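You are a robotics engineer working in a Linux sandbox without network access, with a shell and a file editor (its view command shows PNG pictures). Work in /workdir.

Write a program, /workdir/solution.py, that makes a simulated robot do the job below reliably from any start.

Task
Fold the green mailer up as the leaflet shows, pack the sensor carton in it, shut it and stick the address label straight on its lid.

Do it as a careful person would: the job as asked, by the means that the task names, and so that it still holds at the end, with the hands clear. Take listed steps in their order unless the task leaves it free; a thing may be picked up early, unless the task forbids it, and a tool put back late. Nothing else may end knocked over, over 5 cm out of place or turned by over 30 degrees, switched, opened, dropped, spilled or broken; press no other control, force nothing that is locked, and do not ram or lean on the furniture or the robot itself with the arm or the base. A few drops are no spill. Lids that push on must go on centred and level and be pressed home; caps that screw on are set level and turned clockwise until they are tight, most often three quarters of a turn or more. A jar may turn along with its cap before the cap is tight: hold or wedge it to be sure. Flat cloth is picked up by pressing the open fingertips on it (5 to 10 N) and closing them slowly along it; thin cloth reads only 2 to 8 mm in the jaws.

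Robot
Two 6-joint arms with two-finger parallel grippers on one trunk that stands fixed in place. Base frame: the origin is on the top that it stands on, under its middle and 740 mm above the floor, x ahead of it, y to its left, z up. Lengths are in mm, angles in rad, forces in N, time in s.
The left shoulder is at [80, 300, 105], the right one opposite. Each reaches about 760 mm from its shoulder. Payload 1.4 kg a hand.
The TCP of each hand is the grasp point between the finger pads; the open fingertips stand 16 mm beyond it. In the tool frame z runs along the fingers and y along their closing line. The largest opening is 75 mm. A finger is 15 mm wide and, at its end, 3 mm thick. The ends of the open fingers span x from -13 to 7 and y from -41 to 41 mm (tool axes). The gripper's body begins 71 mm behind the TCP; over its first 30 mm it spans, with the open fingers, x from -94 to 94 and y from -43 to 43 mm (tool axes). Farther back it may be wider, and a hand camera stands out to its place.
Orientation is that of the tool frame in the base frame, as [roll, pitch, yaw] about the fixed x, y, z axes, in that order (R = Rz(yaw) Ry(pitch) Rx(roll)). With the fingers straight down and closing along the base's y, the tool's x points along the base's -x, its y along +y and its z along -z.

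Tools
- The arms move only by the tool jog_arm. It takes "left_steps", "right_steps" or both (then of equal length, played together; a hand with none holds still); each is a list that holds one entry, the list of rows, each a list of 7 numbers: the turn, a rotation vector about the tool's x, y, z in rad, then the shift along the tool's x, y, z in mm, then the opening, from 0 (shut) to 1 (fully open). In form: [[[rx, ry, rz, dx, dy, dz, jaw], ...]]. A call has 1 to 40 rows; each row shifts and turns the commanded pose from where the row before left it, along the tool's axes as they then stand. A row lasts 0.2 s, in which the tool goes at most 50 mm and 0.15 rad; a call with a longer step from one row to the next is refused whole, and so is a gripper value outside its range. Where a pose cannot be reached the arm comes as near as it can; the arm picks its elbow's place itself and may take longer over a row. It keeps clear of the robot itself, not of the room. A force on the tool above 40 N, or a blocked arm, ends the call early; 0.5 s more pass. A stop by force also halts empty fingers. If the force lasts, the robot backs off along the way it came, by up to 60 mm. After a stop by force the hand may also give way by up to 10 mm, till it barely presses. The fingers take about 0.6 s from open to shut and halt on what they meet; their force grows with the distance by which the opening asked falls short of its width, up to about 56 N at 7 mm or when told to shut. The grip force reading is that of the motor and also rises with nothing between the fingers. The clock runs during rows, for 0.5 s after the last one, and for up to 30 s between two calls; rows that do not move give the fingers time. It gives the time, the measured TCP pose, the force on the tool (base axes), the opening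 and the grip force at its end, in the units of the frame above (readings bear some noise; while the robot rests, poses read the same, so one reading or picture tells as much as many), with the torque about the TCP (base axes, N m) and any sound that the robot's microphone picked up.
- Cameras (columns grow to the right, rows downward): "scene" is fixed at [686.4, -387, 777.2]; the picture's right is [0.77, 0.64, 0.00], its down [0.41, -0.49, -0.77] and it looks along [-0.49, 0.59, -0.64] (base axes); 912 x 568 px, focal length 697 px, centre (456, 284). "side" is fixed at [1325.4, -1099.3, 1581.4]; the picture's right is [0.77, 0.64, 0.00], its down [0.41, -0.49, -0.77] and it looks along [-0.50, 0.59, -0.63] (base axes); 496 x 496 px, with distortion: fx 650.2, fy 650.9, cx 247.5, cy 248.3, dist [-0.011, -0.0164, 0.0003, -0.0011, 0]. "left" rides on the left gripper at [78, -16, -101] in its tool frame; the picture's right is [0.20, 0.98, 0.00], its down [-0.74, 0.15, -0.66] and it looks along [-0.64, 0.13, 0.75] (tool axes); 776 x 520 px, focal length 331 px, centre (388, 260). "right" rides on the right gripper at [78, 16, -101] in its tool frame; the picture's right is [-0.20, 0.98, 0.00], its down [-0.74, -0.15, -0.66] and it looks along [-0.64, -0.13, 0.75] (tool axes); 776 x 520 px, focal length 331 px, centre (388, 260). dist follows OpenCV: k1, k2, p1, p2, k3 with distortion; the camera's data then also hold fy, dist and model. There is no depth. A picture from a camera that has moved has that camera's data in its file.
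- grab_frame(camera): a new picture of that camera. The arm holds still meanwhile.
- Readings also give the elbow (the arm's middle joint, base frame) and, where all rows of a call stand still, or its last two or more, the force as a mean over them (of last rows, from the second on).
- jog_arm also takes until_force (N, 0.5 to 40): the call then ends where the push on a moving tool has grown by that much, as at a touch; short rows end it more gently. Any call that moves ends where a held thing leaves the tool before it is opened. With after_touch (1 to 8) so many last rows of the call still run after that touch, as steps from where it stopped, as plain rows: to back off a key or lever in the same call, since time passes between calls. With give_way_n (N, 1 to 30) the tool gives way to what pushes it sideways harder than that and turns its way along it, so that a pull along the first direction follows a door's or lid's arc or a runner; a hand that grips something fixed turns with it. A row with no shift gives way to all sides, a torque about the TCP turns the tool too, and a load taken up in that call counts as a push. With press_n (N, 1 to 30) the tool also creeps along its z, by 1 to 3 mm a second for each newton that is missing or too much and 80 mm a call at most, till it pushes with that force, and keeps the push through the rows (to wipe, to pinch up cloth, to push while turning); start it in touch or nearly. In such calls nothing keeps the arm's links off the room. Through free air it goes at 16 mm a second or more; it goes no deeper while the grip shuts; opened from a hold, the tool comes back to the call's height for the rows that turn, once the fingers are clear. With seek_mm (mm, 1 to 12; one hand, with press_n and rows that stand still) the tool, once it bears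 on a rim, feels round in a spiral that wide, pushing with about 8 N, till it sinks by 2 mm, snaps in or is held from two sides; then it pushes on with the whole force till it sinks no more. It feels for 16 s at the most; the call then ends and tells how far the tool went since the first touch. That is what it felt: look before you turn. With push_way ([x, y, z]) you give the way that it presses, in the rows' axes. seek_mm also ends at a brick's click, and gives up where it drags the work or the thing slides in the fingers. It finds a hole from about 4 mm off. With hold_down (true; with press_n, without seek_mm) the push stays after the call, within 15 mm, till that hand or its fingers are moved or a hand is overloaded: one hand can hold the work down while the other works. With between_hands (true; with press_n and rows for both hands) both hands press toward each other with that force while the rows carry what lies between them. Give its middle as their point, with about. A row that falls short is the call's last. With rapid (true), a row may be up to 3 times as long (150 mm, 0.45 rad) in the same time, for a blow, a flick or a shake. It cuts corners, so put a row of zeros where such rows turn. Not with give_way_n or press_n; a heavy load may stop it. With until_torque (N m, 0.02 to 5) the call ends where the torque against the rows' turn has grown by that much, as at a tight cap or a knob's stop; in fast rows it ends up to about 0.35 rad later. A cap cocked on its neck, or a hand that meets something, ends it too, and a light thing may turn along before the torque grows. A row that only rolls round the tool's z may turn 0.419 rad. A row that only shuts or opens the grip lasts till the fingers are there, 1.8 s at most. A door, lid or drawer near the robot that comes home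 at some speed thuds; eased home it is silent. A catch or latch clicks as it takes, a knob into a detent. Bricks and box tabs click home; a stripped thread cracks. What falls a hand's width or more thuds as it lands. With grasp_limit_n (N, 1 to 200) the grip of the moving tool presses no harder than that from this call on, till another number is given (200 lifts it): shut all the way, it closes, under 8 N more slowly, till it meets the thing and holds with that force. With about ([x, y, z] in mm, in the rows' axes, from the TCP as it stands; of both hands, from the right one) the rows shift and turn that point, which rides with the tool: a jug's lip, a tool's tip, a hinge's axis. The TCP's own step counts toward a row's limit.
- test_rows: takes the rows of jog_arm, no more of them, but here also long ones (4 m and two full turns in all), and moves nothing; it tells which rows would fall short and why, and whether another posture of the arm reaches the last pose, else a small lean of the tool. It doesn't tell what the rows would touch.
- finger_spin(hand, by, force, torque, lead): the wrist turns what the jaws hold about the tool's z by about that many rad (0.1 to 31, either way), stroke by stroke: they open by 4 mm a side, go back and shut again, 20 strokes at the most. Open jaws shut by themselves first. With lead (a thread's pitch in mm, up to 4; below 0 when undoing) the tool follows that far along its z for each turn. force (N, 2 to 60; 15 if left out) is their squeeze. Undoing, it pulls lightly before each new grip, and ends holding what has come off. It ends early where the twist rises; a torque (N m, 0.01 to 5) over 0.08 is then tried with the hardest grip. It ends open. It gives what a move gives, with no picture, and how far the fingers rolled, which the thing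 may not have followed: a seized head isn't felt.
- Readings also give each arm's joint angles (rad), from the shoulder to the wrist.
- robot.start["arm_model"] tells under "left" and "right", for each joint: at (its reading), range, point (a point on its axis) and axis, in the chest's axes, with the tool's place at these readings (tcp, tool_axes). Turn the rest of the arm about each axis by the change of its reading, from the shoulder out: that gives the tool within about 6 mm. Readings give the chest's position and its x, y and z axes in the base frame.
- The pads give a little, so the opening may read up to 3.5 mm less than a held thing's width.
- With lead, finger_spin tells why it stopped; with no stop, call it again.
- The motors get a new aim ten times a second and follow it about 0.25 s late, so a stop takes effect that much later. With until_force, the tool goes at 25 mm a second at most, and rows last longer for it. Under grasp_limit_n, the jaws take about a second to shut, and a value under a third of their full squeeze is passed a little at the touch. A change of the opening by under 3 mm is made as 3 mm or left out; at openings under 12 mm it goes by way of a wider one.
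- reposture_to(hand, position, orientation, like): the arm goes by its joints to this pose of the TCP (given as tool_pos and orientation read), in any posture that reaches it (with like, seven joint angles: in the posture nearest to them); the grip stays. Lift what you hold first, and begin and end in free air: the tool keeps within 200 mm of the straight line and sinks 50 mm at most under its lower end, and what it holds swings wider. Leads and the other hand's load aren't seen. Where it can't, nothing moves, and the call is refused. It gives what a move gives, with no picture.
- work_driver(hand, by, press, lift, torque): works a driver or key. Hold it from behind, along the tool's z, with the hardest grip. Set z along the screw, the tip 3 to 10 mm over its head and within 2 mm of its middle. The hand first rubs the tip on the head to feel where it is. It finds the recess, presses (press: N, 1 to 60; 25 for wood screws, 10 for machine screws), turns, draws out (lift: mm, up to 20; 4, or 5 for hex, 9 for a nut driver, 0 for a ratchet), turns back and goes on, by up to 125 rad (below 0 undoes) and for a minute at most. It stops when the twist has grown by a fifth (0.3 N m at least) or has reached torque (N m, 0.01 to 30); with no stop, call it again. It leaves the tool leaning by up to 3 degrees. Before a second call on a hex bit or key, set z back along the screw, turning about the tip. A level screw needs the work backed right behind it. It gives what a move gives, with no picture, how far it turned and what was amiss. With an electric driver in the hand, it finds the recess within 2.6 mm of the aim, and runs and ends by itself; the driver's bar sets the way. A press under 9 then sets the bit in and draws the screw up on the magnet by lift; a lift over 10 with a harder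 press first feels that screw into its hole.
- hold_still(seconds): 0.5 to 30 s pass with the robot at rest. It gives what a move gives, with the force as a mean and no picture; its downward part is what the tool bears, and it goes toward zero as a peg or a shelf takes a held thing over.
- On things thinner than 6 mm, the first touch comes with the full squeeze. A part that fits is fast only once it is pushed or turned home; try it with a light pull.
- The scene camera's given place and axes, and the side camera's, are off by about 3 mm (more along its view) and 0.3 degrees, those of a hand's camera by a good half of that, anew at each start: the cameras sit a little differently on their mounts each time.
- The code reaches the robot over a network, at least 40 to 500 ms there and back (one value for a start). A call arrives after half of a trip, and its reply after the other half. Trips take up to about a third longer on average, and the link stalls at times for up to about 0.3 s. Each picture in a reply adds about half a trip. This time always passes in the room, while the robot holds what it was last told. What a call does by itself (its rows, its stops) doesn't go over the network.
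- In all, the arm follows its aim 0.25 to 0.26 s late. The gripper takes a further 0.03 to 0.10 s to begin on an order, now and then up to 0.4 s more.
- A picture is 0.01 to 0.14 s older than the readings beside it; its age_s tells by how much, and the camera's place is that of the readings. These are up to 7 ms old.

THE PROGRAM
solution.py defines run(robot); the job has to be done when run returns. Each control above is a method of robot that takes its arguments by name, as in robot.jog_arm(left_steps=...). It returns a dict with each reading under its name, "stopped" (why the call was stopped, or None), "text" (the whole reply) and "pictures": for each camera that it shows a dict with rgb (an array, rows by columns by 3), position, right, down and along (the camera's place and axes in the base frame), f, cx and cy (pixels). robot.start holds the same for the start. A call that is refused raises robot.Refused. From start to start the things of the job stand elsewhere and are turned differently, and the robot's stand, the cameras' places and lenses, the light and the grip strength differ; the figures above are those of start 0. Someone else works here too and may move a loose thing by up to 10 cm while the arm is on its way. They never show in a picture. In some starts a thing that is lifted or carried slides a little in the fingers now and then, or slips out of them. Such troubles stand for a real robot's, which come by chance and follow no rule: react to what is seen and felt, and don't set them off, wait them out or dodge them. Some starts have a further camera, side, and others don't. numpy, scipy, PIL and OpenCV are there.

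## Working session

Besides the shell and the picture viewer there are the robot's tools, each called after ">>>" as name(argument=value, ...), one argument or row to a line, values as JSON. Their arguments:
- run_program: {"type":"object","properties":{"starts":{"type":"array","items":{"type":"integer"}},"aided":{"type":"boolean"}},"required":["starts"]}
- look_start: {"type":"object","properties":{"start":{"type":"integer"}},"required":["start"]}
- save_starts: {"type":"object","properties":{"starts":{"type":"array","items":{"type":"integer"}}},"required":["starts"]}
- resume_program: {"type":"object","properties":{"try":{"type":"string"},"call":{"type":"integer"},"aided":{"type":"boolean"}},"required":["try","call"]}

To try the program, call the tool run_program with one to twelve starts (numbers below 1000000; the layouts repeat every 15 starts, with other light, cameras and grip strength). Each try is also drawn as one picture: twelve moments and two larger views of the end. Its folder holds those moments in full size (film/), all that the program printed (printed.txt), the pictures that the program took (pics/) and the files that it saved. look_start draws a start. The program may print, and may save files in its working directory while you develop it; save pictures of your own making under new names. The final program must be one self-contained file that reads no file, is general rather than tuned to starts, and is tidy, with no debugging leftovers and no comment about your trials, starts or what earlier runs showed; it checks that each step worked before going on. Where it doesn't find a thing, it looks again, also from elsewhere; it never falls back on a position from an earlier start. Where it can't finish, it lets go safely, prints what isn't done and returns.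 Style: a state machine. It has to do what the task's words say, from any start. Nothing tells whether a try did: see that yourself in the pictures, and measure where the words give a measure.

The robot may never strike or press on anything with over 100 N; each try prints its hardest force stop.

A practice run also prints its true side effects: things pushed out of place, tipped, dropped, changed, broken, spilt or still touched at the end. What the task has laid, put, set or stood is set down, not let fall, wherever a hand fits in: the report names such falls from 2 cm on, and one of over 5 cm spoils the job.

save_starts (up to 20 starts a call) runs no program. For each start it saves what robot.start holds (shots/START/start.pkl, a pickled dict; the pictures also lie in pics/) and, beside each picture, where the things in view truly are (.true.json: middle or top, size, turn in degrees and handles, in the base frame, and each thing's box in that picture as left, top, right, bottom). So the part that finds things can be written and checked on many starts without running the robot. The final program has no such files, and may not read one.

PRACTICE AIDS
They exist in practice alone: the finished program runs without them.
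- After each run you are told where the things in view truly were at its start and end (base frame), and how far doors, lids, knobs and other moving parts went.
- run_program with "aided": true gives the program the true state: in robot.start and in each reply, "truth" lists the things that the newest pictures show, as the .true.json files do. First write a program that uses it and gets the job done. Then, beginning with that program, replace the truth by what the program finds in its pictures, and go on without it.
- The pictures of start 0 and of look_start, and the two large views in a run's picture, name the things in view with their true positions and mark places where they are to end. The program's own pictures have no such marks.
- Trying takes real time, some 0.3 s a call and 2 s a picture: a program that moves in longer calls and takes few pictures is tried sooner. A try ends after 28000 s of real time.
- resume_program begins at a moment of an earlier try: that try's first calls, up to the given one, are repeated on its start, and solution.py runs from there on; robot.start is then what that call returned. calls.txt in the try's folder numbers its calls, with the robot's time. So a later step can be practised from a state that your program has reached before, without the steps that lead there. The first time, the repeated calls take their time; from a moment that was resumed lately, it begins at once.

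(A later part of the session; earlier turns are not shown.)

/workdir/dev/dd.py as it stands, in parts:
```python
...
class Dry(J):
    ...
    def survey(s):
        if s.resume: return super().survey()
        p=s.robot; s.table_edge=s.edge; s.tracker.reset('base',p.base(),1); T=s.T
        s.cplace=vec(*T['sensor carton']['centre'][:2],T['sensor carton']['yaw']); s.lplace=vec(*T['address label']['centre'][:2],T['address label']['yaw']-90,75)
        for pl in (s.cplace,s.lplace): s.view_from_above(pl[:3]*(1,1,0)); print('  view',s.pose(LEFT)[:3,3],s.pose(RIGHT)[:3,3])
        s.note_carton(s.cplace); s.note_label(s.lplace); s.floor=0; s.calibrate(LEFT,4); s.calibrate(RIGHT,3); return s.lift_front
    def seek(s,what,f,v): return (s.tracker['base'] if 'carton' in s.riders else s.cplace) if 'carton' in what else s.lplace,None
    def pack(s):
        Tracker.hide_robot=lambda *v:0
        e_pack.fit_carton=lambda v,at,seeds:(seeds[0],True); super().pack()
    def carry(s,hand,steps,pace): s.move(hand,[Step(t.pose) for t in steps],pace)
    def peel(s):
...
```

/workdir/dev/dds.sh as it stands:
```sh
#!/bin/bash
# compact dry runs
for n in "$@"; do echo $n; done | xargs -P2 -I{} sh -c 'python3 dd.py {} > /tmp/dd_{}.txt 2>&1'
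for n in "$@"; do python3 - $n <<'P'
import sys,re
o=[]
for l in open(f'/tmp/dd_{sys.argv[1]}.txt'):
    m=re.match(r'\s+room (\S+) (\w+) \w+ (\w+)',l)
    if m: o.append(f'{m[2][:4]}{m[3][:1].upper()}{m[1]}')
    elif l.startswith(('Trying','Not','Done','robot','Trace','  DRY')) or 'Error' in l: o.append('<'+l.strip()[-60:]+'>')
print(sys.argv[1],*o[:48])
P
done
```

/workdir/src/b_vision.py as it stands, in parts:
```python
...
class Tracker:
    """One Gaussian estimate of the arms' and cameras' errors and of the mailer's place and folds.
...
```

```bash
cd /workdir; cat src/c_motion.py; cat dev/dj.py dev/h.py dev/stub.py
```

```text
from b_vision import *
from itertools import product


# ---------------------------------------------------------------- moving

class Failed(Exception):
    """A step did not work."""


class Crowded(Failed):
    """The robot wants more room between its arms."""


class Step:
    """A true pose of the tool, its opening, and what it is to exert there (N at `point`, N mm).

    For planning it also tells how the mailer will then stand and which panels may be touched.
    """

    def __init__(self, pose, gap=0.0, force=(0, 0, 0), point=TIP, torque=(0, 0, 0), frames=None, touch=()):
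        self.pose, self.gap, self.frames, self.touch = pose, gap, frames, touch
        self.force, self.point, self.torque, self.beside = force, point, torque, None

    def wrench(self):
        return np.r_[self.force, cross(self.pose[:3, :3] @ self.point, self.force) + self.torque]


def paired(steps):
    """The steps that the two hands make at the same time."""
    for hand in HANDS:
        steps[hand].beside = steps[opposite(hand)]
    return steps


class Obstacles:
    """What one arm has to keep clear of."""

    def __init__(self, cell, hand, frames=None, other=None, skip=()):
        self.cell, self.hand, self.arm = cell, hand, cell.arms[hand]
        frames = cell.tracker.frames() if frames is None else frames
        clouds = [apply(frames[name], panel.cloud) for name, panel in PANELS.items() if name not in skip]
        clouds += [cloud for name, cloud in cell.things.items() if name not in skip]
        self.cloud = np.vstack(clouds)
        name = opposite(hand)
        q, gap = other or (cell.where(name) if name in cell.holding else (cell.parking[name], 0))
        tool, points, axes = cell.tracker.true_chain(name, q)
        self.other_links = cell.arms[name].links(points, axes)
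        self.other_hand = apply(tool, np.vstack([part.cloud for part in cell.arms[name].hand_parts(gap)]))

    def over_table(self, points):
        return np.maximum(points[..., 2] - self.cell.floor, points[..., 0] - self.cell.table_edge - 5).min()

    def clearances(self, q, gap):
        """Room (mm) of the fingertips to the things, of the rest of the arm to them, and to the robot."""
        tool, points, axes = self.cell.tracker.true_chain(self.hand, q)
        parts, links = self.arm.hand_parts(gap), self.arm.links(points, axes)
        local = apply(inv(tool), self.cloud)
        local = np.vstack([local[np.abs(local + 90 * Z).max(1) < 170], 999 * Z])
        rooms = [min(part.distance(local) - CARD / 2, self.over_table(apply(tool, part.cloud))) for part in parts]
        rooms += [min(capsule_distance(self.cloud, *link), self.over_table(link[1]) - link[2]) for link in links[1:]]
        corners = apply(tool, np.vstack([part.corners for part in parts[2:]]))
        spine = np.vstack([a + (b - a) * np.linspace(0, 1, 7)[:, None] for a, b, _ in links[2:4]])
        local = apply(inv(tool), self.other_hand)
        other = [part.distance(local) for part in parts]
        other += [capsule_distance(self.other_hand, *link) for link in links[2:]]
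        other += [capsule_distance(corners, *link) for link in self.other_links]
        other += [capsule_distance(spine, *link) - 50 for link in self.other_links]
        own = [capsule_distance(corners, *capsule) for capsule in MAST + links[:2]]
        own += [capsule_distance(spine, *capsule) - 50 for capsule in MAST]
        own += [(points[5] - points[0]) @ cross(axes[1], Z) - 60, corners[:, 0].min() + 50]
        own += [np.hypot(max(0, points[2][0] + 90), max(0, 450 - abs(points[2][1]))) - 55]  # furniture by the table
        return min(rooms[:2]), min(rooms[2:]), min(min(own) - 5, (min(other) - self.cell.berth) / 2.5)

    def room(self, q, gap):
        return min(self.clearances(q, gap))

    def route(self, start, goal, gap, wanted=18.0):
        """Joint waypoints from start to goal that keep clear, by growing a tree from each end."""
        reach = vec(400, 400, 350, 220, 220, 110)
        ends = [(q, min(wanted, self.room(q, gap) - 1)) for q in (start, goal)]

        def length(a, b):
            return np.linalg.norm((a - b) * reach, axis=-1)

        def clear_up_to(a, b, widening=0.12):
            last, count = a, int(length(a, b) / 14) + 1
            for q in a + (b - a) * (np.arange(1, count + 1) / count)[:, None]:
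                need = min([wanted] + [least + widening * length(q, end) for end, least in ends])
                if self.room(q, gap) < need:
                    return last, False
                last = q
            return b, True

        def shortened(way):
            result, at = [], 0
            while at < len(way) - 1:
                at = next((i for i in range(len(way) - 1, at + 1, -1) if clear_up_to(way[at], way[i])[1]), at + 1)
                result.append(way[at])
            return result

        def drawn_back(q):
            pose = self.arm.pose(q)
            shifts = [-pose[:3, 2] * 45, 45 * Z, 80 * Z - pose[:3, 2] * 40, -pose[:3, 2] * 110,
                      90 * Y, -90 * Y, -70 * X]
            ends = [self.arm.solve(frame(shift) @ pose) for shift in shifts]
            return [[q]] + [[q, end] for end in ends if self.arm.margin(end) > 0.03 and clear_up_to(q, end, 0.02)[1]]

        if clear_up_to(start, goal)[1]:
            return [goal]
        trees = [drawn_back(start), drawn_back(goal)]
        for first, second in sorted(product(*trees), key=lambda pair: len(pair[0] + pair[1])):
            if clear_up_to(first[-1], second[-1])[1]:
                return shortened(first + second[::-1])
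        random = np.random.default_rng(0)
        low, high = self.arm.limits[:, 0] + (0.08, 0.08, 0.3, 0.08, 0.08, 0.08), self.arm.limits[:, 1] - 0.08
        for attempt in range(250):
            centre = start + (goal - start) * random.random()
            aim = np.clip(centre + random.standard_normal(6) * (50 + attempt) / reach, low, high)
            ways = []
            for tree in trees if attempt % 2 else trees[::-1]:
                way = tree[length(np.array([way[-1] for way in tree]), aim).argmin()]
                aim, arrived = clear_up_to(way[-1], aim)
                if aim is way[-1]:
                    break
                tree.append(way + [aim])
                ways.append(tree[-1])
            if len(ways) == 2 and arrived:
                first, second = ways if attempt % 2 else ways[::-1]
                return shortened(first + second[-2::-1])
        if wanted > 5:
            return self.route(start, goal, gap, wanted / 2.2)
        raise Failed("found no free way for the %s arm" % self.hand)


AMPLE = 14.0  # mm of room, beyond which more is no better
BERTHS = (5, 25, 40, 60)  # mm kept from the other arm; the next is tried when the robot wants more


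def opposite(hand):
    return RIGHT if hand == LEFT else LEFT


PARKING = {hand: frame((165, y, 180), attitude(vec(0.1, y / 1900, -1), vec(-1, -y / 250, 0)))
           for hand, y in ((LEFT, 525), (RIGHT, -525))}


class Cell:
    """The robot, moved by true poses, and what is known of the things around it."""

    def __init__(self, robot):
        self.robot, self.readings, self.clicks = robot, robot.start, 0
        self.troubles = Failed, robot.Refused, np.linalg.LinAlgError
        self.arms = {hand: Arm(robot.start, hand) for hand in HANDS}
        self.tracker = Tracker(self.arms)
        self.aim = {hand: read_pose(robot.start, hand) for hand in HANDS}
        self.opening = {hand: self.gap(hand) for hand in HANDS}
        self.berth, self.whim, self.random = BERTHS[0], 0.0, np.random.default_rng(0)
        self.correction = {hand: np.zeros(3) for hand in HANDS}
        self.table_edge, self.floor = np.inf, LABEL_HEIGHT
        self.things, self.holding, self.adrift = {}, {}, set()
        self.parking = {hand: self.arms[hand].solve(PARKING[hand]) for hand in HANDS}

    def take_in(self, readings):
        self.readings = readings
        self.clicks += readings["text"].count("click")

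    def joints(self, hand):
        return read_joints(self.readings, hand)

    def pose(self, hand):
        return self.tracker.true_pose(self.readings, hand)

    def gap(self, hand):
        return self.readings[hand + "_finger_gap"]

    def where(self, hand):
        return self.joints(hand), self.gap(hand)

    def planned_joints(self, hand, step):
        return self.arms[hand].solve(frame(-self.tracker[hand, "stand"]) @ step.pose) - self.tracker[hand, "zero"]

    def reach(self, hand, pose):
        """The joint readings that bring the tool to a pose, or near enough."""
        q = np.clip(self.tracker.joints_for(hand, pose), *self.arms[hand].limits.T)
        if np.abs((self.tracker.true_chain(hand, q)[0] - pose)[:3] * (100, 100, 100, 1)).max() > 15:
            raise Failed("the %s arm can't reach a pose" % hand)
        return q

    def rate(self, hand, steps, floor=0.0):
        """The least room (about mm) that these steps (with no hand named: pairs of steps) leave,
        to things, to the robot and to the joints' stops."""
        checked, worst = [], np.inf
        for hand, step in product([hand], steps) if hand else (item for pair in steps for item in pair.items()):
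            q = self.planned_joints(hand, step)
            worst = min(worst, np.degrees(self.arms[hand].margin(q)) - 3)
            if worst < floor:
                return -np.inf
            checked.append((hand, q, step))
        for hand, q, step in checked[::-2] + checked[-2::-2]:
            other = step.beside and (self.planned_joints(opposite(hand), step.beside), step.beside.gap)
            _, rest, robot = Obstacles(self, hand, step.frames, other, step.touch).clearances(q, step.gap)
            worst = min(worst, max(rest + 2, (rest + 8) / 6), robot)
            if worst < floor:
                return -np.inf
        return worst

    def choose(self, what, steps_of, options):
        """The best of options (bonus, hand, details), by the room that `steps_of(*details)` leave plus bonus.

        Up to `whim` is added by chance, so that a plan that keeps failing is not chosen for ever.
        """
        options = [(bonus + self.whim * self.random.random(), hand, details) for bonus, hand, details in options]
        for least in (0.0, -1.5):
            best, bar = None, -np.inf
            for bonus, hand, details in sorted(options, key=lambda option: -option[0]):
                if AMPLE + bonus > bar:
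                    score = bonus + min(AMPLE, self.rate(hand, steps_of(*details), max(least, bar - bonus)))
                    if score > bar:
                        best, bar = (hand, details), score
            if best:
                return best
        raise Failed("found no room to " + what)

    def aims(self, hand, steps):
        """The poses to command for these steps: soft joints need a lead to exert a force."""
        arm, result = self.arms[hand], []
        for step in steps:
            q = self.reach(hand, frame(self.correction[hand]) @ step.pose)
            lead = arm.jacobian(q)[1].T @ step.wrench() / 1000 / SERVO_STIFFNESS
            result.append((arm.pose(np.clip(q + lead, *(arm.limits + (0.01, -0.01)).T)), step.gap))
        return result

    def as_rows(self, hand, aims):
        moves = [inv(before) @ pose for (before, _), (pose, _) in zip([(self.aim[hand], 0), *aims], aims)]
        return {hand + "_steps": [[np.r_[logv(move[:3, :3]), move[:3, 3], np.clip(gap / 75, 0, 1)].tolist()
                                   for move, (_, gap) in zip(moves, aims)]]}

    def passes(self, hand, aims):
        """Ask the robot whether it would let the hand go through these aims beside the other arm."""
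        if opposite(hand) not in self.holding and self.parked(opposite(hand)):
            return True
        rows = self.as_rows(hand, aims[::-1 - len(aims) // 40][::-1])
        return "other arm" not in self.robot.test_rows(**rows)["text"]

    def jog(self, **call):
        """False if the call was stopped or broken off."""
        try:
            self.take_in(self.robot.jog_arm(**call))
            return not self.readings["stopped"]
        except self.robot.Refused:
            self.wait(0.5)
            return False

    def play(self, aims, pace, turn=0.14, **options):
        """Run through the aims of one hand or both, by at most `pace` mm a row. False if it was stopped."""
        rows, last = {hand: [] for hand in aims}, {hand: (self.aim[hand], self.opening[hand]) for hand in aims}
        for index in range(max(map(len, aims.values()))):
            goals = {hand: way[min(index, len(way) - 1)] for hand, way in aims.items()}
            moves = [inv(last[hand][0]) @ goal[0] for hand, goal in goals.items()]
            count = int(max(max(np.linalg.norm(M[:3, 3]) / pace, np.linalg.norm(logv(M[:3, :3])) / turn)
                            for M in moves)) + 1
            for hand, (pose, gap) in goals.items():
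                before = last[hand][1] if min(last[hand][1], gap) > 12 else gap
                rows[hand] += [(blend(last[hand][0], pose, t), before * (1 - t) + gap * t)
                               for t in np.arange(1, count + 1) / count]
            last = goals
        for first in range(0, len(rows[hand]), 40):
            call = {}
            for hand in aims:
                part = rows[hand][first:first + 40]
                call.update(self.as_rows(hand, part))
                self.aim[hand], self.opening[hand] = part[-1]
            ended = self.jog(**call, **options)
            astray = {hand: self.aim[hand] for hand in HANDS
                      if not ended or hand + " hand out of reach" in self.readings["text"]}
            for hand in astray:
                self.aim[hand] = read_pose(self.readings, hand)
                self.adrift.add(hand)
            for hand in set(astray) & set(self.holding) - set(aims):  # a stop slackens the holding hand too
                self.play({hand: [(astray[hand], self.opening[hand])]}, 10)
            if astray:
                return False
        return True

    def anchor(self, hand):
        """After a stop the robot's aim is known only roughly: set it anew, in free air."""
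        aim = self.aim[hand]
        if hand in self.adrift or np.linalg.norm((aim - read_pose(self.readings, hand))[:3, 3]) > 22:
            self.take_in(self.robot.reposture_to(
                hand=hand, position=aim[:3, 3].tolist(), like=self.readings[hand + "_joint angles"],
                orientation=Rotation.from_matrix(aim[:3, :3]).as_euler("xyz").tolist()))
            self.adrift.discard(hand)

    def move(self, hand, steps, pace=15, **options):
        return self.play({hand: self.aims(hand, steps)}, pace, **options)

    def height_over(self, hand, step):
        return apply(self.pose(hand), TIP)[2] - apply(step.pose, TIP)[2]

    def trim(self, hand, step, axes=np.eye(3), times=2):
        """Correct this and the following commands by what the fingertips miss of a step, along the given axes.
        False if that was stopped."""
        for _ in range(times):
            miss = axes.T @ axes @ (apply(step.pose, TIP) - apply(self.pose(hand), TIP))
            if np.linalg.norm(miss) < 1.2:
                break
            miss *= min(1, 15 / np.linalg.norm(miss))
            self.correction[hand] += miss
            if not self.play({hand: [(frame(miss) @ self.aim[hand], self.opening[hand])]}, 10):
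                return False
        return True

    def bear(self, hand, force):
        """Make the fingertips exert a further force where they are."""
        arm = self.arms[hand]
        q = arm.solve(self.aim[hand])
        lead = arm.jacobian(q)[1].T @ Step(self.aim[hand], force=force).wrench() / 1000 / SERVO_STIFFNESS
        self.play({hand: [(arm.pose(q + lead), self.opening[hand])]}, 10)

    def hold_down(self, hand, force, gap):
        """Press down until released; the fingers then open to `gap`."""
        self.holding[hand] = self.aim[hand], gap
        self.bear(hand, -force * Z)

    def release(self):
        while self.holding:
            hand, (unloaded, gap) = self.holding.popitem()
            self.play({hand: [(unloaded, self.opening[hand])]}, 10)
            self.draw_off(hand, gap, 45)

    def draw_off(self, hand, gap, distance, rise=0):
        """Open the fingers where they are and draw them back."""
        self.opening[hand], aim = gap, self.aim[hand]
        self.play({hand: [(aim, gap)] * 3 + [(frame(rise * Z) @ aim @ frame(-distance * Z), gap)]}, 15)

    def set_gap(self, hand, gap, **options):
        self.opening[hand] = gap
        return self.play({hand: [(self.aim[hand], gap)]}, 1, **options)

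    def way_to(self, hand, pose, gap):
        """Aims that lead through free air to a pose. The fingers keep their opening till they are well away."""
        arm, start, goal = self.arms[hand], self.joints(hand), self.reach(hand, pose)
        obstacles = Obstacles(self, hand, other=self.where(opposite(hand)))
        for wanted in (18, 28, 40):
            way, aims = [start] + obstacles.route(start, goal, max(gap, self.gap(hand)), wanted), []
            for a, b in zip(way, way[1:]):
                count = int(np.abs((b - a) * (1.2, 1.2, 1, 1, 1, 1)).max() / 0.11) + 1
                aims += [(arm.pose(a + (b - a) * t), gap) for t in np.arange(1, count + 1) / count]
            near = [np.linalg.norm((pose - self.aim[hand])[:3, 3]) < 80 for pose, _ in aims[:-1]] + [False]
            aims = [(pose, self.opening[hand]) for pose, _ in aims[:near.index(False)]] + aims[near.index(False):]
            if self.passes(hand, aims):
                return aims
        raise Crowded("the %s arm can't get past the other one" % hand)

    def travel(self, hand, pose, gap=0.0):
        """Go to a pose; where the robot falls short on the way, go on from there."""
        for _ in range(3):
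            aims = self.way_to(hand, pose, gap)
            self.correction[hand][:] = 0
            if self.play({hand: aims}, 48, 0.148):
                return self.anchor(hand)
            if self.readings["stopped"]:
                break
        raise Failed("the %s arm did not get through" % hand)

    def parked(self, hand):
        return np.abs(self.joints(hand) - self.parking[hand]).max() < 0.15

    def park(self, hand):
        if hand not in self.holding and not self.parked(hand):
            self.travel(hand, PARKING[hand])

    def wait(self, seconds):
        self.take_in(self.robot.hold_still(seconds=seconds))
from h import *
import d_fold,e_pack,f_label,g_job,traceback,copy,builtins
from g_job import *
class Prox(Proxy):
    def __getattr__(s,n):
        f=Proxy.__getattr__(s,n)
        def g(**a):
            r=f(**a)
            if n=='grab_frame': s.log[-1]['pic']={k:v for k,v in s.log[-1]['pic'].items() if k!='rgb'}
            return r
        return g
def rel(p,name):
    t=p.truth.get(name)
    if not t: return ''
    b=p.base(); return f"{name.split()[1]} {apply(inv(level(b)),t['centre'])} yaw {(t['yaw']-b[2]+180)%360-180:.0f} tilt {t['tilt']} z {t.get('foot_top_z')}"
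class Dev:
    resume=None; stop=None
    def trace(s,tag,h=None,d=None):
        if d is not None: tag+=' '+''.join(str(d).replace('np.float64','').replace('array','').replace('np.','').replace('.,',',').split())[:70]
        if h: T=inv(s.tracker.base())@s.pose(h); print(f"  {tag} {h[0]} {apply(T,TIP)} F{vec(*s.readings[h+'_contact_force']).round()} gap {s.gap(h):.1f}/{s.readings[h+'_gripper_force']:.0f}",end=' ')
        else: print(' ',tag,end=' ')
        if s.robot.dry or not s.robot.truth: print()
        elif tag in('rolled','shut','light','down') and s.holding and h!=next(iter(s.holding)) and 'front' not in s.tracker.fixed:
            A=s.robot.angles(); k=1 if h==RIGHT else -1
            print(*[f'{n}={A[m]:.1f}' for n,m in (('o',('outer',k)),('t',('top',k)),('i',('inner',k)),('BA','back'))],'c%d'%s.robot.calls)
        else: s.robot.ang()
    def trace_state(s,state):
        p=s.robot; name=state.__name__
        if s.resume: return
        print(f"== {name} call {p.calls} t {s.readings['t']:.0f} cpu {time.process_time():.0f}",*([rel(p,'sensor carton')] if name in('pack_carton','fold_flaps','clear_hands') and p.truth else []),*([rel(p,'address label')] if name in('press_label','check_label','clear_hands') and p.truth else []),flush=True)
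        if not p.dry:
            d={k:v for k,v in s.__dict__.items() if k not in('robot','readings','arms','views','cks','stop','resume','troubles')}
            s.cks[p.calls]=pickle.dumps(dict(d=d,state=name,model=p.start['arm_model'],truth=p.truth,r={k:v for k,v in s.readings.items() if k!='pictures'}))
        if name==s.stop: raise Stop()
    def survey(s):
        """find the table's edge, the mailer, the carton and the label"""
        if s.resume: name,s.resume=s.resume,None; return getattr(s,name)
        r=super().survey(); T=s.robot.truth
        if T and not s.robot.dry: print('  edge',s.table_edge,'carton err',s.carton[:2]-T['sensor carton']['centre'][:2],'label err',s.label[:2,3]-T['address label']['centre'][:2] if 'address label' in T else '?')
        return r
    def seek(s,what,finder,views):
        k=len(s.robot.log); place,v=super().seek(what,finder,views); t=s.robot.truth.get({'the mailer':'','the carton':'sensor carton','the label':'address label'}[what])
        print('  found',what,v.camera,'pics',k,len(s.robot.log),place,'true',t and (t['centre'],t['yaw'])); return place,v
    def look(s,*hands,**kw):
        p=s.robot; k=len(p.log); before=pickle.dumps((s.tracker.x,s.tracker.P,s.tracker.fixed,{**s.things},{**s.riders},kw)); t0=time.process_time()
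        try: super().look(*hands,**kw)
        finally:
            p.log[k]['before']=before; p.log[k]['n']=len(hands)+1; m=s.tracker.matched; out=''
            if p.truth:
                e={n:s.tracker.angle(n)-a for n,a in p.angles().items() if not(n in s.tracker.fixed and n[0] in('top','inner'))}; d=s.tracker['base']-p.base(); d[2]=(d[2]+180)%360-180
                out=' '.join([f'err {d}',*[f'{ab(n)}{x:+.0f}' for n,x in e.items() if abs(x)>2.5],*[f'[{ab(n)}={s.tracker.angle(n):.0f}]' for n in CREASES if n not in e and n not in s.tracker.fixed and abs(s.tracker.angle(n))>2.5]])+(' BAD' if np.abs(d).max()>7 or max(map(abs,e.values()),default=0)>9 else '')
            else: out=f"{s.tracker['base']} "+' '.join(f'{ab(n)}={s.tracker.angle(n):.0f}' for n in CREASES if n not in s.tracker.fixed and abs(s.tracker.angle(n))>2.5)
            print('   look',k,''.join(c[0] for c in hands),f'{m[:,1].sum()}/{len(m)} {time.process_time()-t0:.0f}s',out,flush=True)
    def choose(s,what,steps_of,options):
        try: return super().choose(what,steps_of,options)
        except Failed:
            import prim; prim.explain(s,steps_of,options); raise
class Stop(Exception): pass
class J(Dev,Job): pass
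def checkpoints(run): return {k:pickle.loads(v) for k,v in pickle.load(open(glob.glob(f'/workdir/runs/{run}*/cks.pkl')[0],'rb')).items()}
def restore(robot,run,call,cls):
    k=checkpoints(run)[call]
    if getattr(robot,'dry',0) is True: robot.load(k['r'],k['model'],k['d']['aim'])
    p=Prox(robot,k['model'],call); p.truth={**k['truth'],**({} if p.dry else p.truth)}; p.start={**k['r'],**p.start}; p.r=p.start
    c=cls(p); c.__dict__.update(k['d']); c.tracker.arms=c.arms; c.resume=k['state']; return c
def main(robot,resume=None,stop=None,cls=J,go=None):
    c=restore(robot,*resume,cls) if resume else cls(Prox(robot)); c.cks={}; c.stop=stop; out=sys.stdout
    if not c.robot.dry: sys.stdout=open('trace.txt','w',buffering=1)
    try: go(c) if go else c.work()
    except Stop: pass
    except Exception: traceback.print_exc(file=sys.stdout)
    finally:
        sys.stdout=out; c.robot.save()
        if not c.robot.dry: pickle.dump(c.cks,open('cks.pkl','wb')); print(*[l for l in open('trace.txt') if l.startswith(('Done','Not done','Trying','Traceback'))][-4:])
def auto(robot,*runs,**kw):
    """fresh run, or resume from the checkpoint of one of these runs that matches robot.start"""
    st=robot.start
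    if st['t']<1: return main(robot,**kw)
    def d(k): return abs(k['r']['t']-st['t'])/200+sum(np.abs(np.array(k['r'][h+'_joint angles'])-st[h+'_joint angles']).sum() for h in HANDS)
    e,run,call=min((d(k),run,call) for run in runs for call,k in checkpoints(run).items())
    print('resumes',run,call,round(e,3)); main(robot,resume=(run,call),**kw)
"""development harness: logging proxy, checkpoints, truth"""
import sys,os,pickle,glob,json,time
sys.path.insert(0,'/workdir/src')
from c_motion import *
np.set_printoptions(precision=1,suppress=True,linewidth=200)
TN={'front wall':'front','back wall':'back','lid':'lid','tuck flap':'tuck'}
for s_,w in ((1,'right'),(-1,'left')):
    TN.update({w+' front ear':('front ear',s_),w+' back ear':('back ear',s_),w+' outer wall':('outer',s_),w+' wall top':('top',s_),w+' inner wall':('inner',s_),w+' lid wing':('wing',s_)})
def ab(n): return n[:2].upper() if isinstance(n,str) else ''.join(w[0] for w in n[0].split())+'+-'[n[1]<0]
class Proxy:
    def __init__(s,robot,model=None,calls=0):
        s.robot=robot; s.start=dict(robot.start); s.calls=calls; s.log=[]; s.truth={}; s.Refused=getattr(robot,'Refused',Exception); s.r=s.start; s.dry=getattr(robot,'dry',False) is True; s.tag=''
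        if model: s.start['arm_model']=model
        s.note(s.start)
    def note(s,r):
        for t in r.get('truth') or []: s.truth[t['name'].replace('green mailer','').strip()]=t
    def __getattr__(s,n):
        def f(**a):
            t0=time.time(); rows=len((a.get('left_steps') or a.get('right_steps') or [[]])[0])
            try: r=getattr(s.robot,n)(**a)
            finally:
                if not s.dry: open('times.txt','a').write(f"{s.calls+1} {n} rows {rows} t {s.r['t']:.1f} real {time.time()-t0:.1f}\n")
            s.calls+=1; s.note(r)
            if n=='grab_frame': s.log.append(dict(tag=s.tag,cam=a['camera'],pic=r['pictures'][a['camera']],r={k:v for k,v in s.r.items() if k not in('pictures','text')},truth=list(s.truth.values()),call=s.calls))
            elif n!='test_rows':
                s.r=r; x=[l for l in r['text'].split('\n') if l and not l.startswith(('t:','left_','right_','chest','left joints','right joints','stops so far'))]
                if x or r['stopped']: print('  TEXT',s.calls,r['stopped'],[l[:160] for l in x if l!=r['stopped']])
            return r
        return f
    def save(s):
        if not s.dry: pickle.dump(s.log,open('log.pkl','wb'))
    def angles(s): return {TN[n]:t['now'] for n,t in s.truth.items() if n in TN}
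    def base(s): t=s.truth['']; return vec(t['centre'][0],t['centre'][1],(t['yaw']-90+180)%360-180)
    def done(s,n):
        A=s.angles(); ok=lambda k:A.get(('outer',k),0)>88 and A.get(('top',k),0)+A.get(('inner',k),0)>176
        return (ok(1) and ok(-1)) if n in('front','back') else not isinstance(n,str) and n[0]!='wing' and ok(n[1])
    def ang(s,*tag):
        print(*tag,' '.join(f"{ab(n)}={a:.0f}" for n,a in s.angles().items() if abs(a)>1.5 and not s.done(n)),'|',s.base(),s.truth['']['tilt'],'c%d'%s.calls,flush=True)
def adopt(c):
    """put the truth into the tracker"""
    p=c.robot; t=c.tracker
    if p.dry and getattr(c,'adopted',0): return
    c.adopted=1; b=p.base(); d=b-t['base']; d[2]=(d[2]+180)%360-180
    if abs(d[2])>90: b[2]+=180; d[2]=(d[2]+360)%360-180
    if np.abs(d).max()>1.5: t.reset('base',b,[1,1,.6])
    for n,a in p.angles().items(): t.reset(n,a,1 if abs(a)>1 else .2)
def see(c,*cams,tag=''):
    c.robot.tag=tag
    for cam in cams:
        v=c.view(cam)
        if not c.robot.dry: m=sum(c.tracker.update(v,3).values()); c.robot.log[-1]['tracker']=(c.tracker.x.copy(),c.tracker.P.copy()); print('  see',cam[0],m,end='')
    print()
def checkpoint(c,name):
    p=c.robot
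    if p.dry: return
    d={k:v for k,v in c.__dict__.items() if k not in('robot','readings','arms','tracker')}
    pickle.dump(dict(d=d,x=c.tracker.x,P=c.tracker.P,calls=p.calls,model=p.start['arm_model'],truth=p.truth,r={k:v for k,v in c.readings.items() if k!='pictures'}),open(f'ck_{name}.pkl','wb')); print('CHECKPOINT',name,p.calls)
def begin(robot,ck=None,start=None,calls=0,cls=None):
    cls=cls or Cell
    if ck:
        k=pickle.load(open(glob.glob('/workdir/runs/%s*/ck_%s.pkl'%ck)[0],'rb'))
        if getattr(robot,'dry',0) is True: robot.load(k['r'],k['model'],k['d']['aim'])
        p=Proxy(robot,k['model'],k['calls']); p.truth={**k['truth'],**({} if p.dry else p.truth)}; p.start={**k['r'],**p.start}; p.r=p.start
        c=cls(p); c.__dict__.update(k['d']); c.tracker.x,c.tracker.P=k['x'],k['P']; return c,p
    p=Proxy(robot,pickle.load(open(f'/workdir/shots/{start%15}/start.pkl','rb'))['arm_model'] if start is not None else None,calls); return cls(p),p
def show(c,h,tag='',pt=TIP):
    T=inv(c.tracker.base())@c.pose(h); print(' ',tag,h[0],apply(T,pt),'z',T[:3,2].round(2).tolist(),'F',vec(*c.readings[h+'_contact_force']),'gap',c.gap(h),'grip',c.readings[h+'_gripper_force'])
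import sys; sys.path.insert(0,'/workdir/dev')
import exp
def run(robot): exp.run(robot)
```

```bash
cd /workdir; sed -n 1,215p src/d_fold.py; diff bak/08/src/e_pack.py src/e_pack.py | grep '^<' | head -90
```

```text
from c_motion import *
from contextlib import suppress
from functools import lru_cache, partial


# ---------------------------------------------------------------- working the card

LID_BACK = 8  # degrees by which the lid is kept leaning back
GRIP = 48    # N
EAR_STAGES = (-25, 0, 35, 70, 105, 145)
WORKER = {1: RIGHT, -1: LEFT}
WINGS = {hand: ("wing", side) for side, hand in WORKER.items()}
LOCKED = {"outer": 90, "top": 86, "inner": 94, "front ear": 90, "back ear": 90}
SPRUNG = {"outer": 52, "top": 50, "inner": 60, "front ear": 86, "back ear": 85}
KEEPS = 0.6  # share of a fold that stays after it has been held for some seconds


@lru_cache(maxsize=500)
def frames_at(x, y, yaw, *angles):
    return panel_frames(frame((x, y, 0), rot(Z, yaw)), dict(zip(CREASES, angles)))


class Folder(Cell):
    """Ways to watch the mailer, and to lift, grip, drag and fold its panels."""

    def __init__(self, robot):
        super().__init__(robot)
        self.views, self.riders = [], {}

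    def posed(self, folds=(), place=None):
        """The panels' frames with some creases, or the mailer's place, changed."""
        folds = dict(folds)
        return frames_at(*(self.tracker["base"] if place is None else place),
                         *(folds.get(name, self.tracker.angle(name)) for name in CREASES))

    def expect(self, folds=(), sigma=6.0, shift=3.0, place=None):
        """Tell the tracker what a move should have done."""
        for name, angle in dict(folds).items():
            if name not in self.tracker.fixed:
                self.tracker.reset(name, angle, sigma)
        if place is not None:
            self.tracker["base"][:] = place
        self.tracker.loosen("base", [shift, shift, shift / 2])

    def view(self, camera, covering=()):
        picture = self.robot.grab_frame(camera=camera)["pictures"][camera]
        riders = [apply(self.tracker.base(), corners) for corners in self.riders.values()]
        return self.tracker.prepare(View(camera, picture, self.readings), [*self.things.values(), *riders, *covering])

    def look(self, *hands, covering=()):
        """Bring the tracker up to date with the scene camera and these hands' cameras."""
        self.views = [self.view(camera, covering) for camera in (*hands, "scene")]
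        if not self.tracker.update(self.views):
            raise Failed("lost sight of the mailer")

    def viewpoints(self, hand, target, distances, steepness, room=30, most_tilt=50):
        """Up to 40 poses from which a hand's camera looks down at a point, with joint angles and way of looking."""
        random, obstacles = np.random.default_rng(0), Obstacles(self, hand, other=self.where(opposite(hand)))
        side, found = 1 if hand == LEFT else -1, []
        eye, gaze = vec(78, -16 * side, -101), unit((-0.35, 0.07 * side, 0.93))
        for first, tilt, second in random.random((4000, 3)) * (360, most_tilt, 360):
            R = rot(Z, first) @ rot(Y, 180 + tilt) @ rot(Z, second)
            if -(R @ gaze)[2] > sin(steepness) and len(found) < 40:
                pose = placed(target - R @ gaze * random.uniform(*distances), R, eye)
                q = self.arms[hand].solve(pose)
                if self.arms[hand].margin(q) > 0.15 and obstacles.room(q, 0) > room:
                    found.append((pose, q, R @ gaze))
        return found

    def calibrate(self, hand, count):
        """Look at the mailer from several sides, so that the tracker learns the arm's errors. Gives the views."""
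        self.park(opposite(hand))
        poses, used = self.viewpoints(hand, apply(self.tracker.base(), -15 * X), (210, 310), 38), [self.joints(hand)]
        views = []
        for index in range(count if poses else 0):
            gaps = [min(np.linalg.norm((q - old) * (1, 1, 1, 1, 1, 0.6)) for old in used) for _, q, _ in poses]
            pose, q, _ = poses[np.argmax(gaps) if index else np.argmin(gaps)]
            used.append(q)
            self.travel(hand, pose)
            self.look(hand)
            views.append(self.views[0])
        return views

    def view_from_above(self, point, distances=(230, 300)):
        """Pictures of a point by the nearer hand, from a new side: one, or none if it can't get there."""
        hand = LEFT if point[1] > 0 else RIGHT
        self.park(opposite(hand))
        poses = [(np.abs(q - self.joints(hand)).max(), pose)
                 for pose, q, _ in self.viewpoints(hand, point, distances, 65)]
        if not poses:
            return []
        self.travel(hand, min(poses, key=lambda entry: (entry[0] < 0.3, entry[0]))[1])
        return [self.view(hand)]

    def seek(self, what, finder, views):
        """A thing's place and the view that shows it: one of these, else by following hints and searching the table."""
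        spots, hints = list(cuboid((130, 300), range(-520, 521, 260), [40])), []
        spots.sort(key=lambda spot: np.linalg.norm(spot - self.tracker.base()[:3, 3]))
        while spots:
            for view in views:
                self.tracker.hide_robot(view)
                place, sure = finder(view)
                if sure:
                    return place, view
                if place is not None and sum(np.linalg.norm(place[:2] - hint) < 80 for hint in hints) < 3:
                    hints.append(place[:2])
                    spots.insert(0, vec(*place[:2], 40))
            views = self.view_from_above(spots.pop(0))
        raise Failed("did not find " + what)

    def arrive(self, hand, steps):
        first, planned = next(iter(steps)), self.tracker["base"].copy()
        self.travel(hand, first.pose, first.gap)
        self.look(hand)
        if np.abs((self.tracker["base"] - planned) * (1, 1, 2)).max() > 16:
            raise Failed("the mailer is not where it was")

    def approach(self, what, steps_of, options):
        """Choose a plan for one hand, go to its first step and look from there."""
        try:
            for self.berth in BERTHS:
                hand, details = self.choose(what, steps_of, options)
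                self.park(opposite(hand))
                with suppress(Crowded):
                    self.arrive(hand, steps_of(*details))
                    if self.passes(hand, self.aims(hand, [step for step in steps_of(*details) if not step.beside])):
                        self.trace(what, hand, details)
                        return hand, details
            raise Failed("found no room between the arms to " + what)
        finally:
            self.berth = BERTHS[0]

    def press_steps(self, spot, heading, pitch, roll):
        """The shut fingers come down on a spot (mailer frame)."""
        base = self.tracker.base()
        R = base[:3, :3] @ aimed(heading, pitch, roll)
        down = placed(apply(base, spot + 3 * cos(pitch) * Z), R, TIP)
        return [Step(frame(20 * Z - R[:, 2] * 25) @ down), Step(frame(4 * Z) @ down),
                *[Step(frame(-2 * Z) @ down, force=-2 * Z)] * 3, Step(down, force=-7 * Z)]

    def pin_down(self, hand):
        """Hold the base down with a fingertip, clear of the back wall's way up; the front wall may give a little."""
        side, front = 1 if hand == LEFT else -1, self.tracker.angle("front") - 12
        stages = [self.posed({"front": front}), self.posed({"front": front, "back": 90, "lid": 0})]

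        def steps_of(*aim):
            above, *_, down = self.press_steps(*aim)
            return [above] + [Step(down.pose, frames=frames, touch=["base"]) for frames in stages]

        options = [(-u / 10, hand, ((u, -side * v, CARD), side * heading, pitch, side * roll))
                   for u, v, heading, pitch, roll
                   in product((15, 27), (30, 55), (130, 150, 170), (60, 70, 80), (135, 180, -135))]
        _, aim = self.approach("hold the base down", steps_of, options)
        self.move(hand, self.press_steps(*aim)[:-1], 10)
        self.hold_down(hand, 22, 0)
        self.trace("pins", hand)
        self.expect(shift=2)

    def draw_along(self, what, spot, shift):
        """Press a fingertip on a spot (mailer frame) and draw what is under it along. Gives the hand."""
        def steps_of(*aim):
            steps = self.press_steps(spot, *aim)
            return steps + [Step(frame(shift * t) @ steps[-1].pose, force=4 * unit(shift) - 8 * Z)
                            for t in (0, 0.65, 1.3)]

        options = [(pitch / 10, hand, (heading, pitch, roll))
                   for hand, heading, pitch, roll in product(HANDS, (0, 90, -90), (90, 70, 50), (0, 180))]
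        hand, details = self.approach(what, steps_of, options)
        self.trim(hand, steps_of(*details)[0], np.eye(3)[:2], 1)
        self.move(hand, steps_of(*details), 10)
        pose = self.pose(hand)
        self.move(hand, [Step(pose), Step(frame(20 * Z - pose[:3, 2] * 25) @ pose)], 12)
        return hand

    def slide(self, shift):
        hand = self.draw_along("slide the blank", vec(-35, 0, CARD), shift)
        self.expect(shift=5 + 0.25 * np.linalg.norm(shift), place=self.tracker["base"] + 0.9 * shift)
        self.look(hand)

    # The front wall is first lifted where it juts over the table's edge: one fingertip presses behind
    # its crease, the other takes its cut edge, and the hand swings about the first.

    def pinch_steps(self, across, swing, flip):
        panel, frames = PANELS["front"], self.posed()
        outward, axis = (frames["base"][:3, :3] @ v for v in (panel.outward, panel.axis))
        R = attitude(-Z, flip * axis)
        side = np.sign(R[:, 1] @ outward)
        edge = apply(frames["front"], (HALF_DEPTH + WALL, across, CARD / 2))
        behind = min(22.0, 68 - WALL * cos(self.tracker.angle("front")))
        press = apply(frames["base"], (HALF_DEPTH - behind, across, CARD))
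        dip = min(0.0, edge[2] - 13.5)

        def step(height, gap, force, turned):
            inner = TIP - side * (gap / 2 + 1.5) * Y
            pose = placed(press - outward * 1.5 + height * Z, rot(axis, turned) @ R, inner)
            return Step(pose, gap, -force * Z, inner, axis * 3 * (turned - dip), frames, ["front"])

        return [step(40 + edge[2], 75, 0, dip), step(5, 75, 0, dip), step(-2, 75, 2, dip), step(0, 75, 18, dip)] + [
            step(0, 67 - 12 * t * t, 18 + 4 * t, dip + (swing - dip) * t) for t in np.linspace(0, 1, 8)] + [
            step(45, 75, 0, swing)]

    def overhang(self, across):
        return apply(self.tracker.base(), (HALF_DEPTH + WALL, across, 0))[0] - self.table_edge

    def pinch_up(self, places):
        options = [(swing / 2, hand, (across, swing, flip))
                   for swing, hand, across, flip in product((45, 38, 31, 24), HANDS, places, SIDES)]
        hand, details = self.approach("lift the front wall", self.pinch_steps, options)
        steps = self.pinch_steps(*details)
        for step in steps[4:-1]:
            step.gap = 0
        self.move(hand, steps[:2], 20)
        self.trim(hand, steps[1], np.eye(3)[:2], 1)
        outward = self.tracker.base()[:3, 0]
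        for _ in range(3):
<         self.carton = place
<         self.things["carton"] = apply(level(place), block(CARTON_CORNERS[0], CARTON_CORNERS[-1]))
<     def carton_steps(self, lean, flip, turn, tilt, shift, slip=0.0):
<         """The carton goes in tilted, so that the hand keeps off the open lid."""
<         hold = placed((0, 0, 19), attitude(vec(sin(lean), 0, -cos(lean)), flip * X), TIP)
<         goal = self.tracker.base() @ frame((shift, 0, CARD + CARTON[1] / 2 * sin(tilt)), rot(Y, tilt) @ rot(Z, turn))
<         start, end = level(self.carton) @ hold, goal @ frame(-slip * X) @ hold
<         lifted, over = frame(78 * Z) @ start, frame(goal[:3, 2] * 74) @ end
<         return [Step(frame(55 * Z) @ start, 75), Step(start, 75, touch=touch),
<                 *(Step(blend(lifted, over, t), CARTON[1], touch=touch) for t in np.linspace(0, 1, 6)),
<                 Step(end, CARTON[1] + 5, frames=self.posed({"lid": -14}), touch=touch)]
<         self.move(hand, [Step(step.pose) for step in steps], pace)
<         if not 47 < self.gap(hand) < 62:
<     def pack(self):
<         options = [(-abs(lean) / 10 - abs(tilt - 9) / 2, hand, (lean, flip, turn, tilt, shift))
<                    for hand, lean, flip, turn, tilt, shift
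<                    in product(HANDS, (0, 15, -15), SIDES, (90, -90), (5, 8, 11), (-8, -4, 0, 4))]
<         hand, details = self.approach("pack the carton", self.carton_steps, options)
<         self.tracker.hide_robot(self.views[0])
<         place, sure = fit_carton(self.views[0], level, [self.carton])
<         if not sure or np.abs(place - self.carton).max() > 20:
<         self.trace("gripped", hand)
<             held = self.pose(hand) @ inv(steps[1].pose) @ level(place)
<             self.look(hand, covering=[apply(held, CARTON_CORNERS * 1.2)])
<                                     [np.zeros(3)])
<             self.trace("over", hand, (slip, sure))
<             self.trace("down", hand)
<             if self.gap(hand) > 20:
<                 self.move(hand, [Step(step.pose) for step in steps[-2:0:-1]])
<                 self.draw_off(hand, 75, 55)
<         self.draw_off(hand, CARTON[1] + 6, 70)
<         self.riders["carton"] = apply(level(vec(0, 0, 90), CARD), CARTON_CORNERS)
```

```bash
cd /workdir; grep -n -A22 'def pack_carton' bak/08/src/g_job.py; cat dev/dry.py; cat dev/exp.py | head -30; sed -n 1,80p dev/prim.py | grep -n -A25 'def explain'
```

```text
119:    def pack_carton(self):
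120-        """pack the carton"""
121-        if self.holding:
122-            self.carry_to(self.station(0))
123-        place, _ = self.seek("the carton", find_carton, self.views)
124-        if (np.abs(apply(inv(self.tracker.base()), (*place[:2], 0))[:2]) < 30).all():
125-            return self.fold_flaps
126-        self.riders.clear()
127-        self.note_carton(place)
128-        if not self.stands_at(self.station(0), (25, 25, 12)):
129-            self.take(LEFT, self.station(0))
130-        else:
131-            self.pack()
132-        return self.pack_carton
133-
134-    def fold_flaps(self):
135-        """fold the lid's flaps and lead them in"""
136-        if self.tracker.angle("lid") > 60:
137-            return self.press_home
138-        if self.tracker.angle("tuck") > 45:
139-            self.lead_wings_in(RIGHT)
140-        else:
141-            self.crease_wings(RIGHT)
"""python3 dry.py [run prefix|sN] : runs exp.run on a kinematic stand-in"""
from h import *
import mont,io,contextlib
class Fake:
    dry=True
    def __init__(s,st,r={},truth=None):
        s.st=st; s.truth=truth; s.load({**st,**r},st['arm_model'])
    def load(s,r,model,aim=None):
        s.start={**r,'arm_model':model,'truth':s.truth}; s.r=dict(s.start); s.k={h:Arm(s.start,h) for h in HANDS}; s.T=dict(aim) if aim else {h:read_pose(s.r,h) for h in HANDS}; s.rows=0
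    def test_rows(s,**a): return {'text':''}
    def reposture_to(s,hand,position,orientation,like): s.T[hand]=frame(position,Rotation.from_euler('xyz',orientation).as_matrix()); return dict(s.r,text='',stopped=None)
    def hold_still(s,**a): return dict(s.r,text='',stopped=None)
    def jog_arm(s,**a):
        s.r=dict(s.r,text='',stopped=None,truth=None); s.rows+=3+max(len(v[0]) for k,v in a.items() if 'steps' in k)
        for h in HANDS:
            q=read_joints(s.r,h)
            for r in a.get(h+'_steps',[[]])[0]:
                assert np.linalg.norm(r[:3])<.15 and np.linalg.norm(r[3:6])<50
                s.T[h]=s.T[h]@frame(r[3:6],rotv(r[:3])); q1=s.k[h].solve(s.T[h]); m=s.k[h].margin(q1); q=q if q1 is None else q1; s.r[h+'_finger_gap']=max(2.4,75*r[6])
                if m<-.03: print('  DRY short',h,q.round(2).tolist())
            s.r[h+'_tool_pos']=s.T[h][:3,3]; s.r[h+'_orientation']=Rotation.from_matrix(s.T[h][:3,:3]).as_euler('xyz'); s.r[h+'_joint angles']=np.insert(q,2,0)
        return s.r
    def grab_frame(s,camera): return {'pictures':{camera:s.st['pictures'][camera]}}
def fake(a):
    if a.startswith('s'):
        n=int(a[1:]); r={}; truth=json.load(open(glob.glob(f'/workdir/shots/{n}/pics/*scene*.true.json')[0]))
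    else: l=mont.load(a)[-1]; r,truth=l['r'],l['truth']; n=int(glob.glob(f'/workdir/runs/{a}*')[0].split('start')[1])%15
    return Fake(pickle.load(open(f'/workdir/shots/{n}/start.pkl','rb')),r,truth['things'] if isinstance(truth,dict) else truth)
if __name__=='__main__':
    import exp
    f=fake(sys.argv[1] if len(sys.argv)>1 else 's8'); t0=time.time(); exp.run(f); print('dry ok, robot s',f.rows*.2,'cpu',round(time.time()-t0,1))
from dj import *
def run(robot): auto(robot)
68:def explain(c,steps_of,options,n=4):
69-    out=[]
70-    for b,h,d in options:
71-        st=list(steps_of(*d))
72-        if h is None:
73-            print('   ',d,line(c,st)); continue
74-        out.append((min(c.rate(h,[s],-40) for s in st),h,d,st))
75-    for r,h,d,st in sorted(out,key=lambda o:-o[0])[:n]: print('    ',h[0],''.join(fmt(d).split())[:40],' '.join('%.0f:%s'%w if w[0]<12 else '.' for w in (why(c,h,s) for s in st)))
76-
77-def line(c,st,h=None): return ' '.join('%.0f:%s'%w if w[0]<12 else '.' for w in (why(c,h,s) if h else min((lambda w:(w[0],k[0]+'.'+w[1]))(why(c,k,s[k])) for k in HANDS) for s in st))
```

```bash
cd /workdir; ls runs | tail -30; ls runs/079_start415 runs/079_start415/pics | head -40; cat runs/079_start415/printed.txt; cat runs/079_start412/printed.txt; nproc
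```

```text
077_start306
077_start309
077_start311
077_start312
077_start314
077_start318
078_start400
078_start401
078_start402
078_start403
078_start404
078_start405
078_start406
078_start407
078_start408
078_start409
078_start410
078_start411
079_start412
079_start413
079_start414
079_start415
079_start416
079_start417
079_start418
079_start419
079_start420
079_start421
079_start422
079_start423
runs/079_start415:
calls.txt
film
film.png
pics
printed.txt
solution.py

runs/079_start415/pics:
000_left.json
000_left.png
000_right.json
000_right.png
000_scene.json
000_scene.png
000_side.json
000_side.png
001_scene.json
001_scene.png
006_right.json
006_right.png
009_right.json
009_right.png
013_left.json
013_left.png
016_left.json
016_left.png
017_scene.json
017_scene.png
021_left.json
021_left.png
022_scene.json
022_scene.png
025_left.json
025_left.png
026_scene.json
026_scene.png
029_left.json
029_left.png
030_scene.json
Trying again to pack the carton: the carton is not in the fingers.
Trying again to pack the carton: the carton is not in the fingers.
Trying again to pack the carton: did not find the carton.
Trying again to pack the carton: the carton is not where it was.
Not done: could not pack the carton, nor do what comes after that.
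Trying again to pack the carton: the carton is not in the fingers.
Trying again to pack the carton: found no room to pack the carton.
Trying again to pack the carton: found no room to pack the carton.
Trying again to pack the carton: found no room to pack the carton.
Not done: could not pack the carton, nor do what comes after that.
2
```

```bash
cd /workdir/dev; export OMP_NUM_THREADS=1; python3 - <<'P'
s=open('dd.py').read()
s=s.replace("T['sensor carton']['yaw']); s.lplace","T['sensor carton']['yaw'],32); s.lplace")
s=s.replace("""    def seek(s,what,f,v): return (s.tracker['base'] if 'carton' in s.riders else s.cplace) if 'carton' in what else s.lplace,None
    def pack(s):
        Tracker.hide_robot=lambda *v:0
        e_pack.fit_carton=lambda v,at,seeds:(seeds[0],True); super().pack()
""","""    def seek(s,what,f,v): return s.carton if 'carton' in what else s.lplace,None
    def sight_carton(s,v,place=None): return s.carton,True
    def move_carton(s,o):
        Tracker.hide_robot=lambda *v:0
        e_pack.fit_carton=lambda v,at,seeds,h:(seeds[0],True); return super().move_carton(o)
""")
open('dd.py','w').write(s)
P
time ./dds.sh 0 2 11 13
```

```text
0 slidB20 liftF10 dragM0 foldF3 holdB4 raisB16 takeM6 foldB11 takeM11 foldE6 foldE4 takeM9 foldE6 foldE3 tipM17 takeM11 rollA5 tipM15 takeM5 rollA6 moveC1 moveC1 <cal variable 'hand' where it is not associated with a value.> moveC1 moveC1 <cal variable 'hand' where it is not associated with a value.> moveC1 moveC1 <cal variable 'hand' where it is not associated with a value.> moveC0 moveC0 <cal variable 'hand' where it is not associated with a value.> moveC1 moveC1 <cal variable 'hand' where it is not associated with a value.> moveC1 moveC1 <cal variable 'hand' where it is not associated with a value.> <ne: could not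 pack the carton, nor do what comes after that.> <robot s 662.0 cpu 57>
2 slidB13 liftF9 dragM16 foldF2 holdB4 raisB14 takeM5 foldB15 takeM7 foldE5 foldE3 takeM9 foldE5 foldE3 tipM14 takeM7 rollA5 tipM16 takeM1 rollA6 moveC1 moveC1 <cal variable 'hand' where it is not associated with a value.> moveC1 moveC1 <cal variable 'hand' where it is not associated with a value.> moveC0 moveC1 <cal variable 'hand' where it is not associated with a value.> moveC0 moveC1 <cal variable 'hand' where it is not associated with a value.> moveC1 moveC1 <cal variable 'hand' where it is not associated with a value.> moveC1 moveC0 <cal variable 'hand' where it is not associated with a value.> <ne: could not pack the carton, nor do what comes after that.> <robot s 688.8000000000001 cpu 83>
11 slidB8 liftF10 liftF12 dragM7 foldF2 holdB4 raisB14 takeM5 foldB16 takeM7 foldE5 foldE3 takeM8 foldE2 foldE3 tipM13 takeM7 rollA5 tipM16 takeM1 rollA6 moveC1 moveC1 <cal variable 'hand' where it is not associated with a value.> moveC1 moveC1 <cal variable 'hand' where it is not associated with a value.> moveC1 moveC1 <cal variable 'hand' where it is not associated with a value.> moveC1 moveC1 <cal variable 'hand' where it is not associated with a value.> moveC1 moveC0 <cal variable 'hand' where it is not associated with a value.> moveC1 moveC1 <cal variable 'hand' where it is not associated with a value.> <ne: could not pack the carton, nor do what comes after that.> <robot s 655.4000000000001 cpu 64>
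13 slidB16 liftF7 dragM14 foldF3 holdB4 raisB16 takeM6 foldB11 takeM11 foldE6 foldE4 takeM9 foldE6 foldE3 tipM17 takeM11 rollA5 tipM15 takeM5 rollA6 moveC0 moveC0 <cal variable 'hand' where it is not associated with a value.> moveC0 moveC0 <cal variable 'hand' where it is not associated with a value.> moveC0 moveC0 <cal variable 'hand' where it is not associated with a value.> moveC0 moveC0 <cal variable 'hand' where it is not associated with a value.> moveC1 moveC0 <cal variable 'hand' where it is not associated with a value.> moveC0 moveC0 <cal variable 'hand' where it is not associated with a value.> <ne: could not pack the carton, nor do what comes after that.> <robot s 626.4000000000001 cpu 46>
real	2m9.931s
user	4m8.919s
sys	0m1.040s
```

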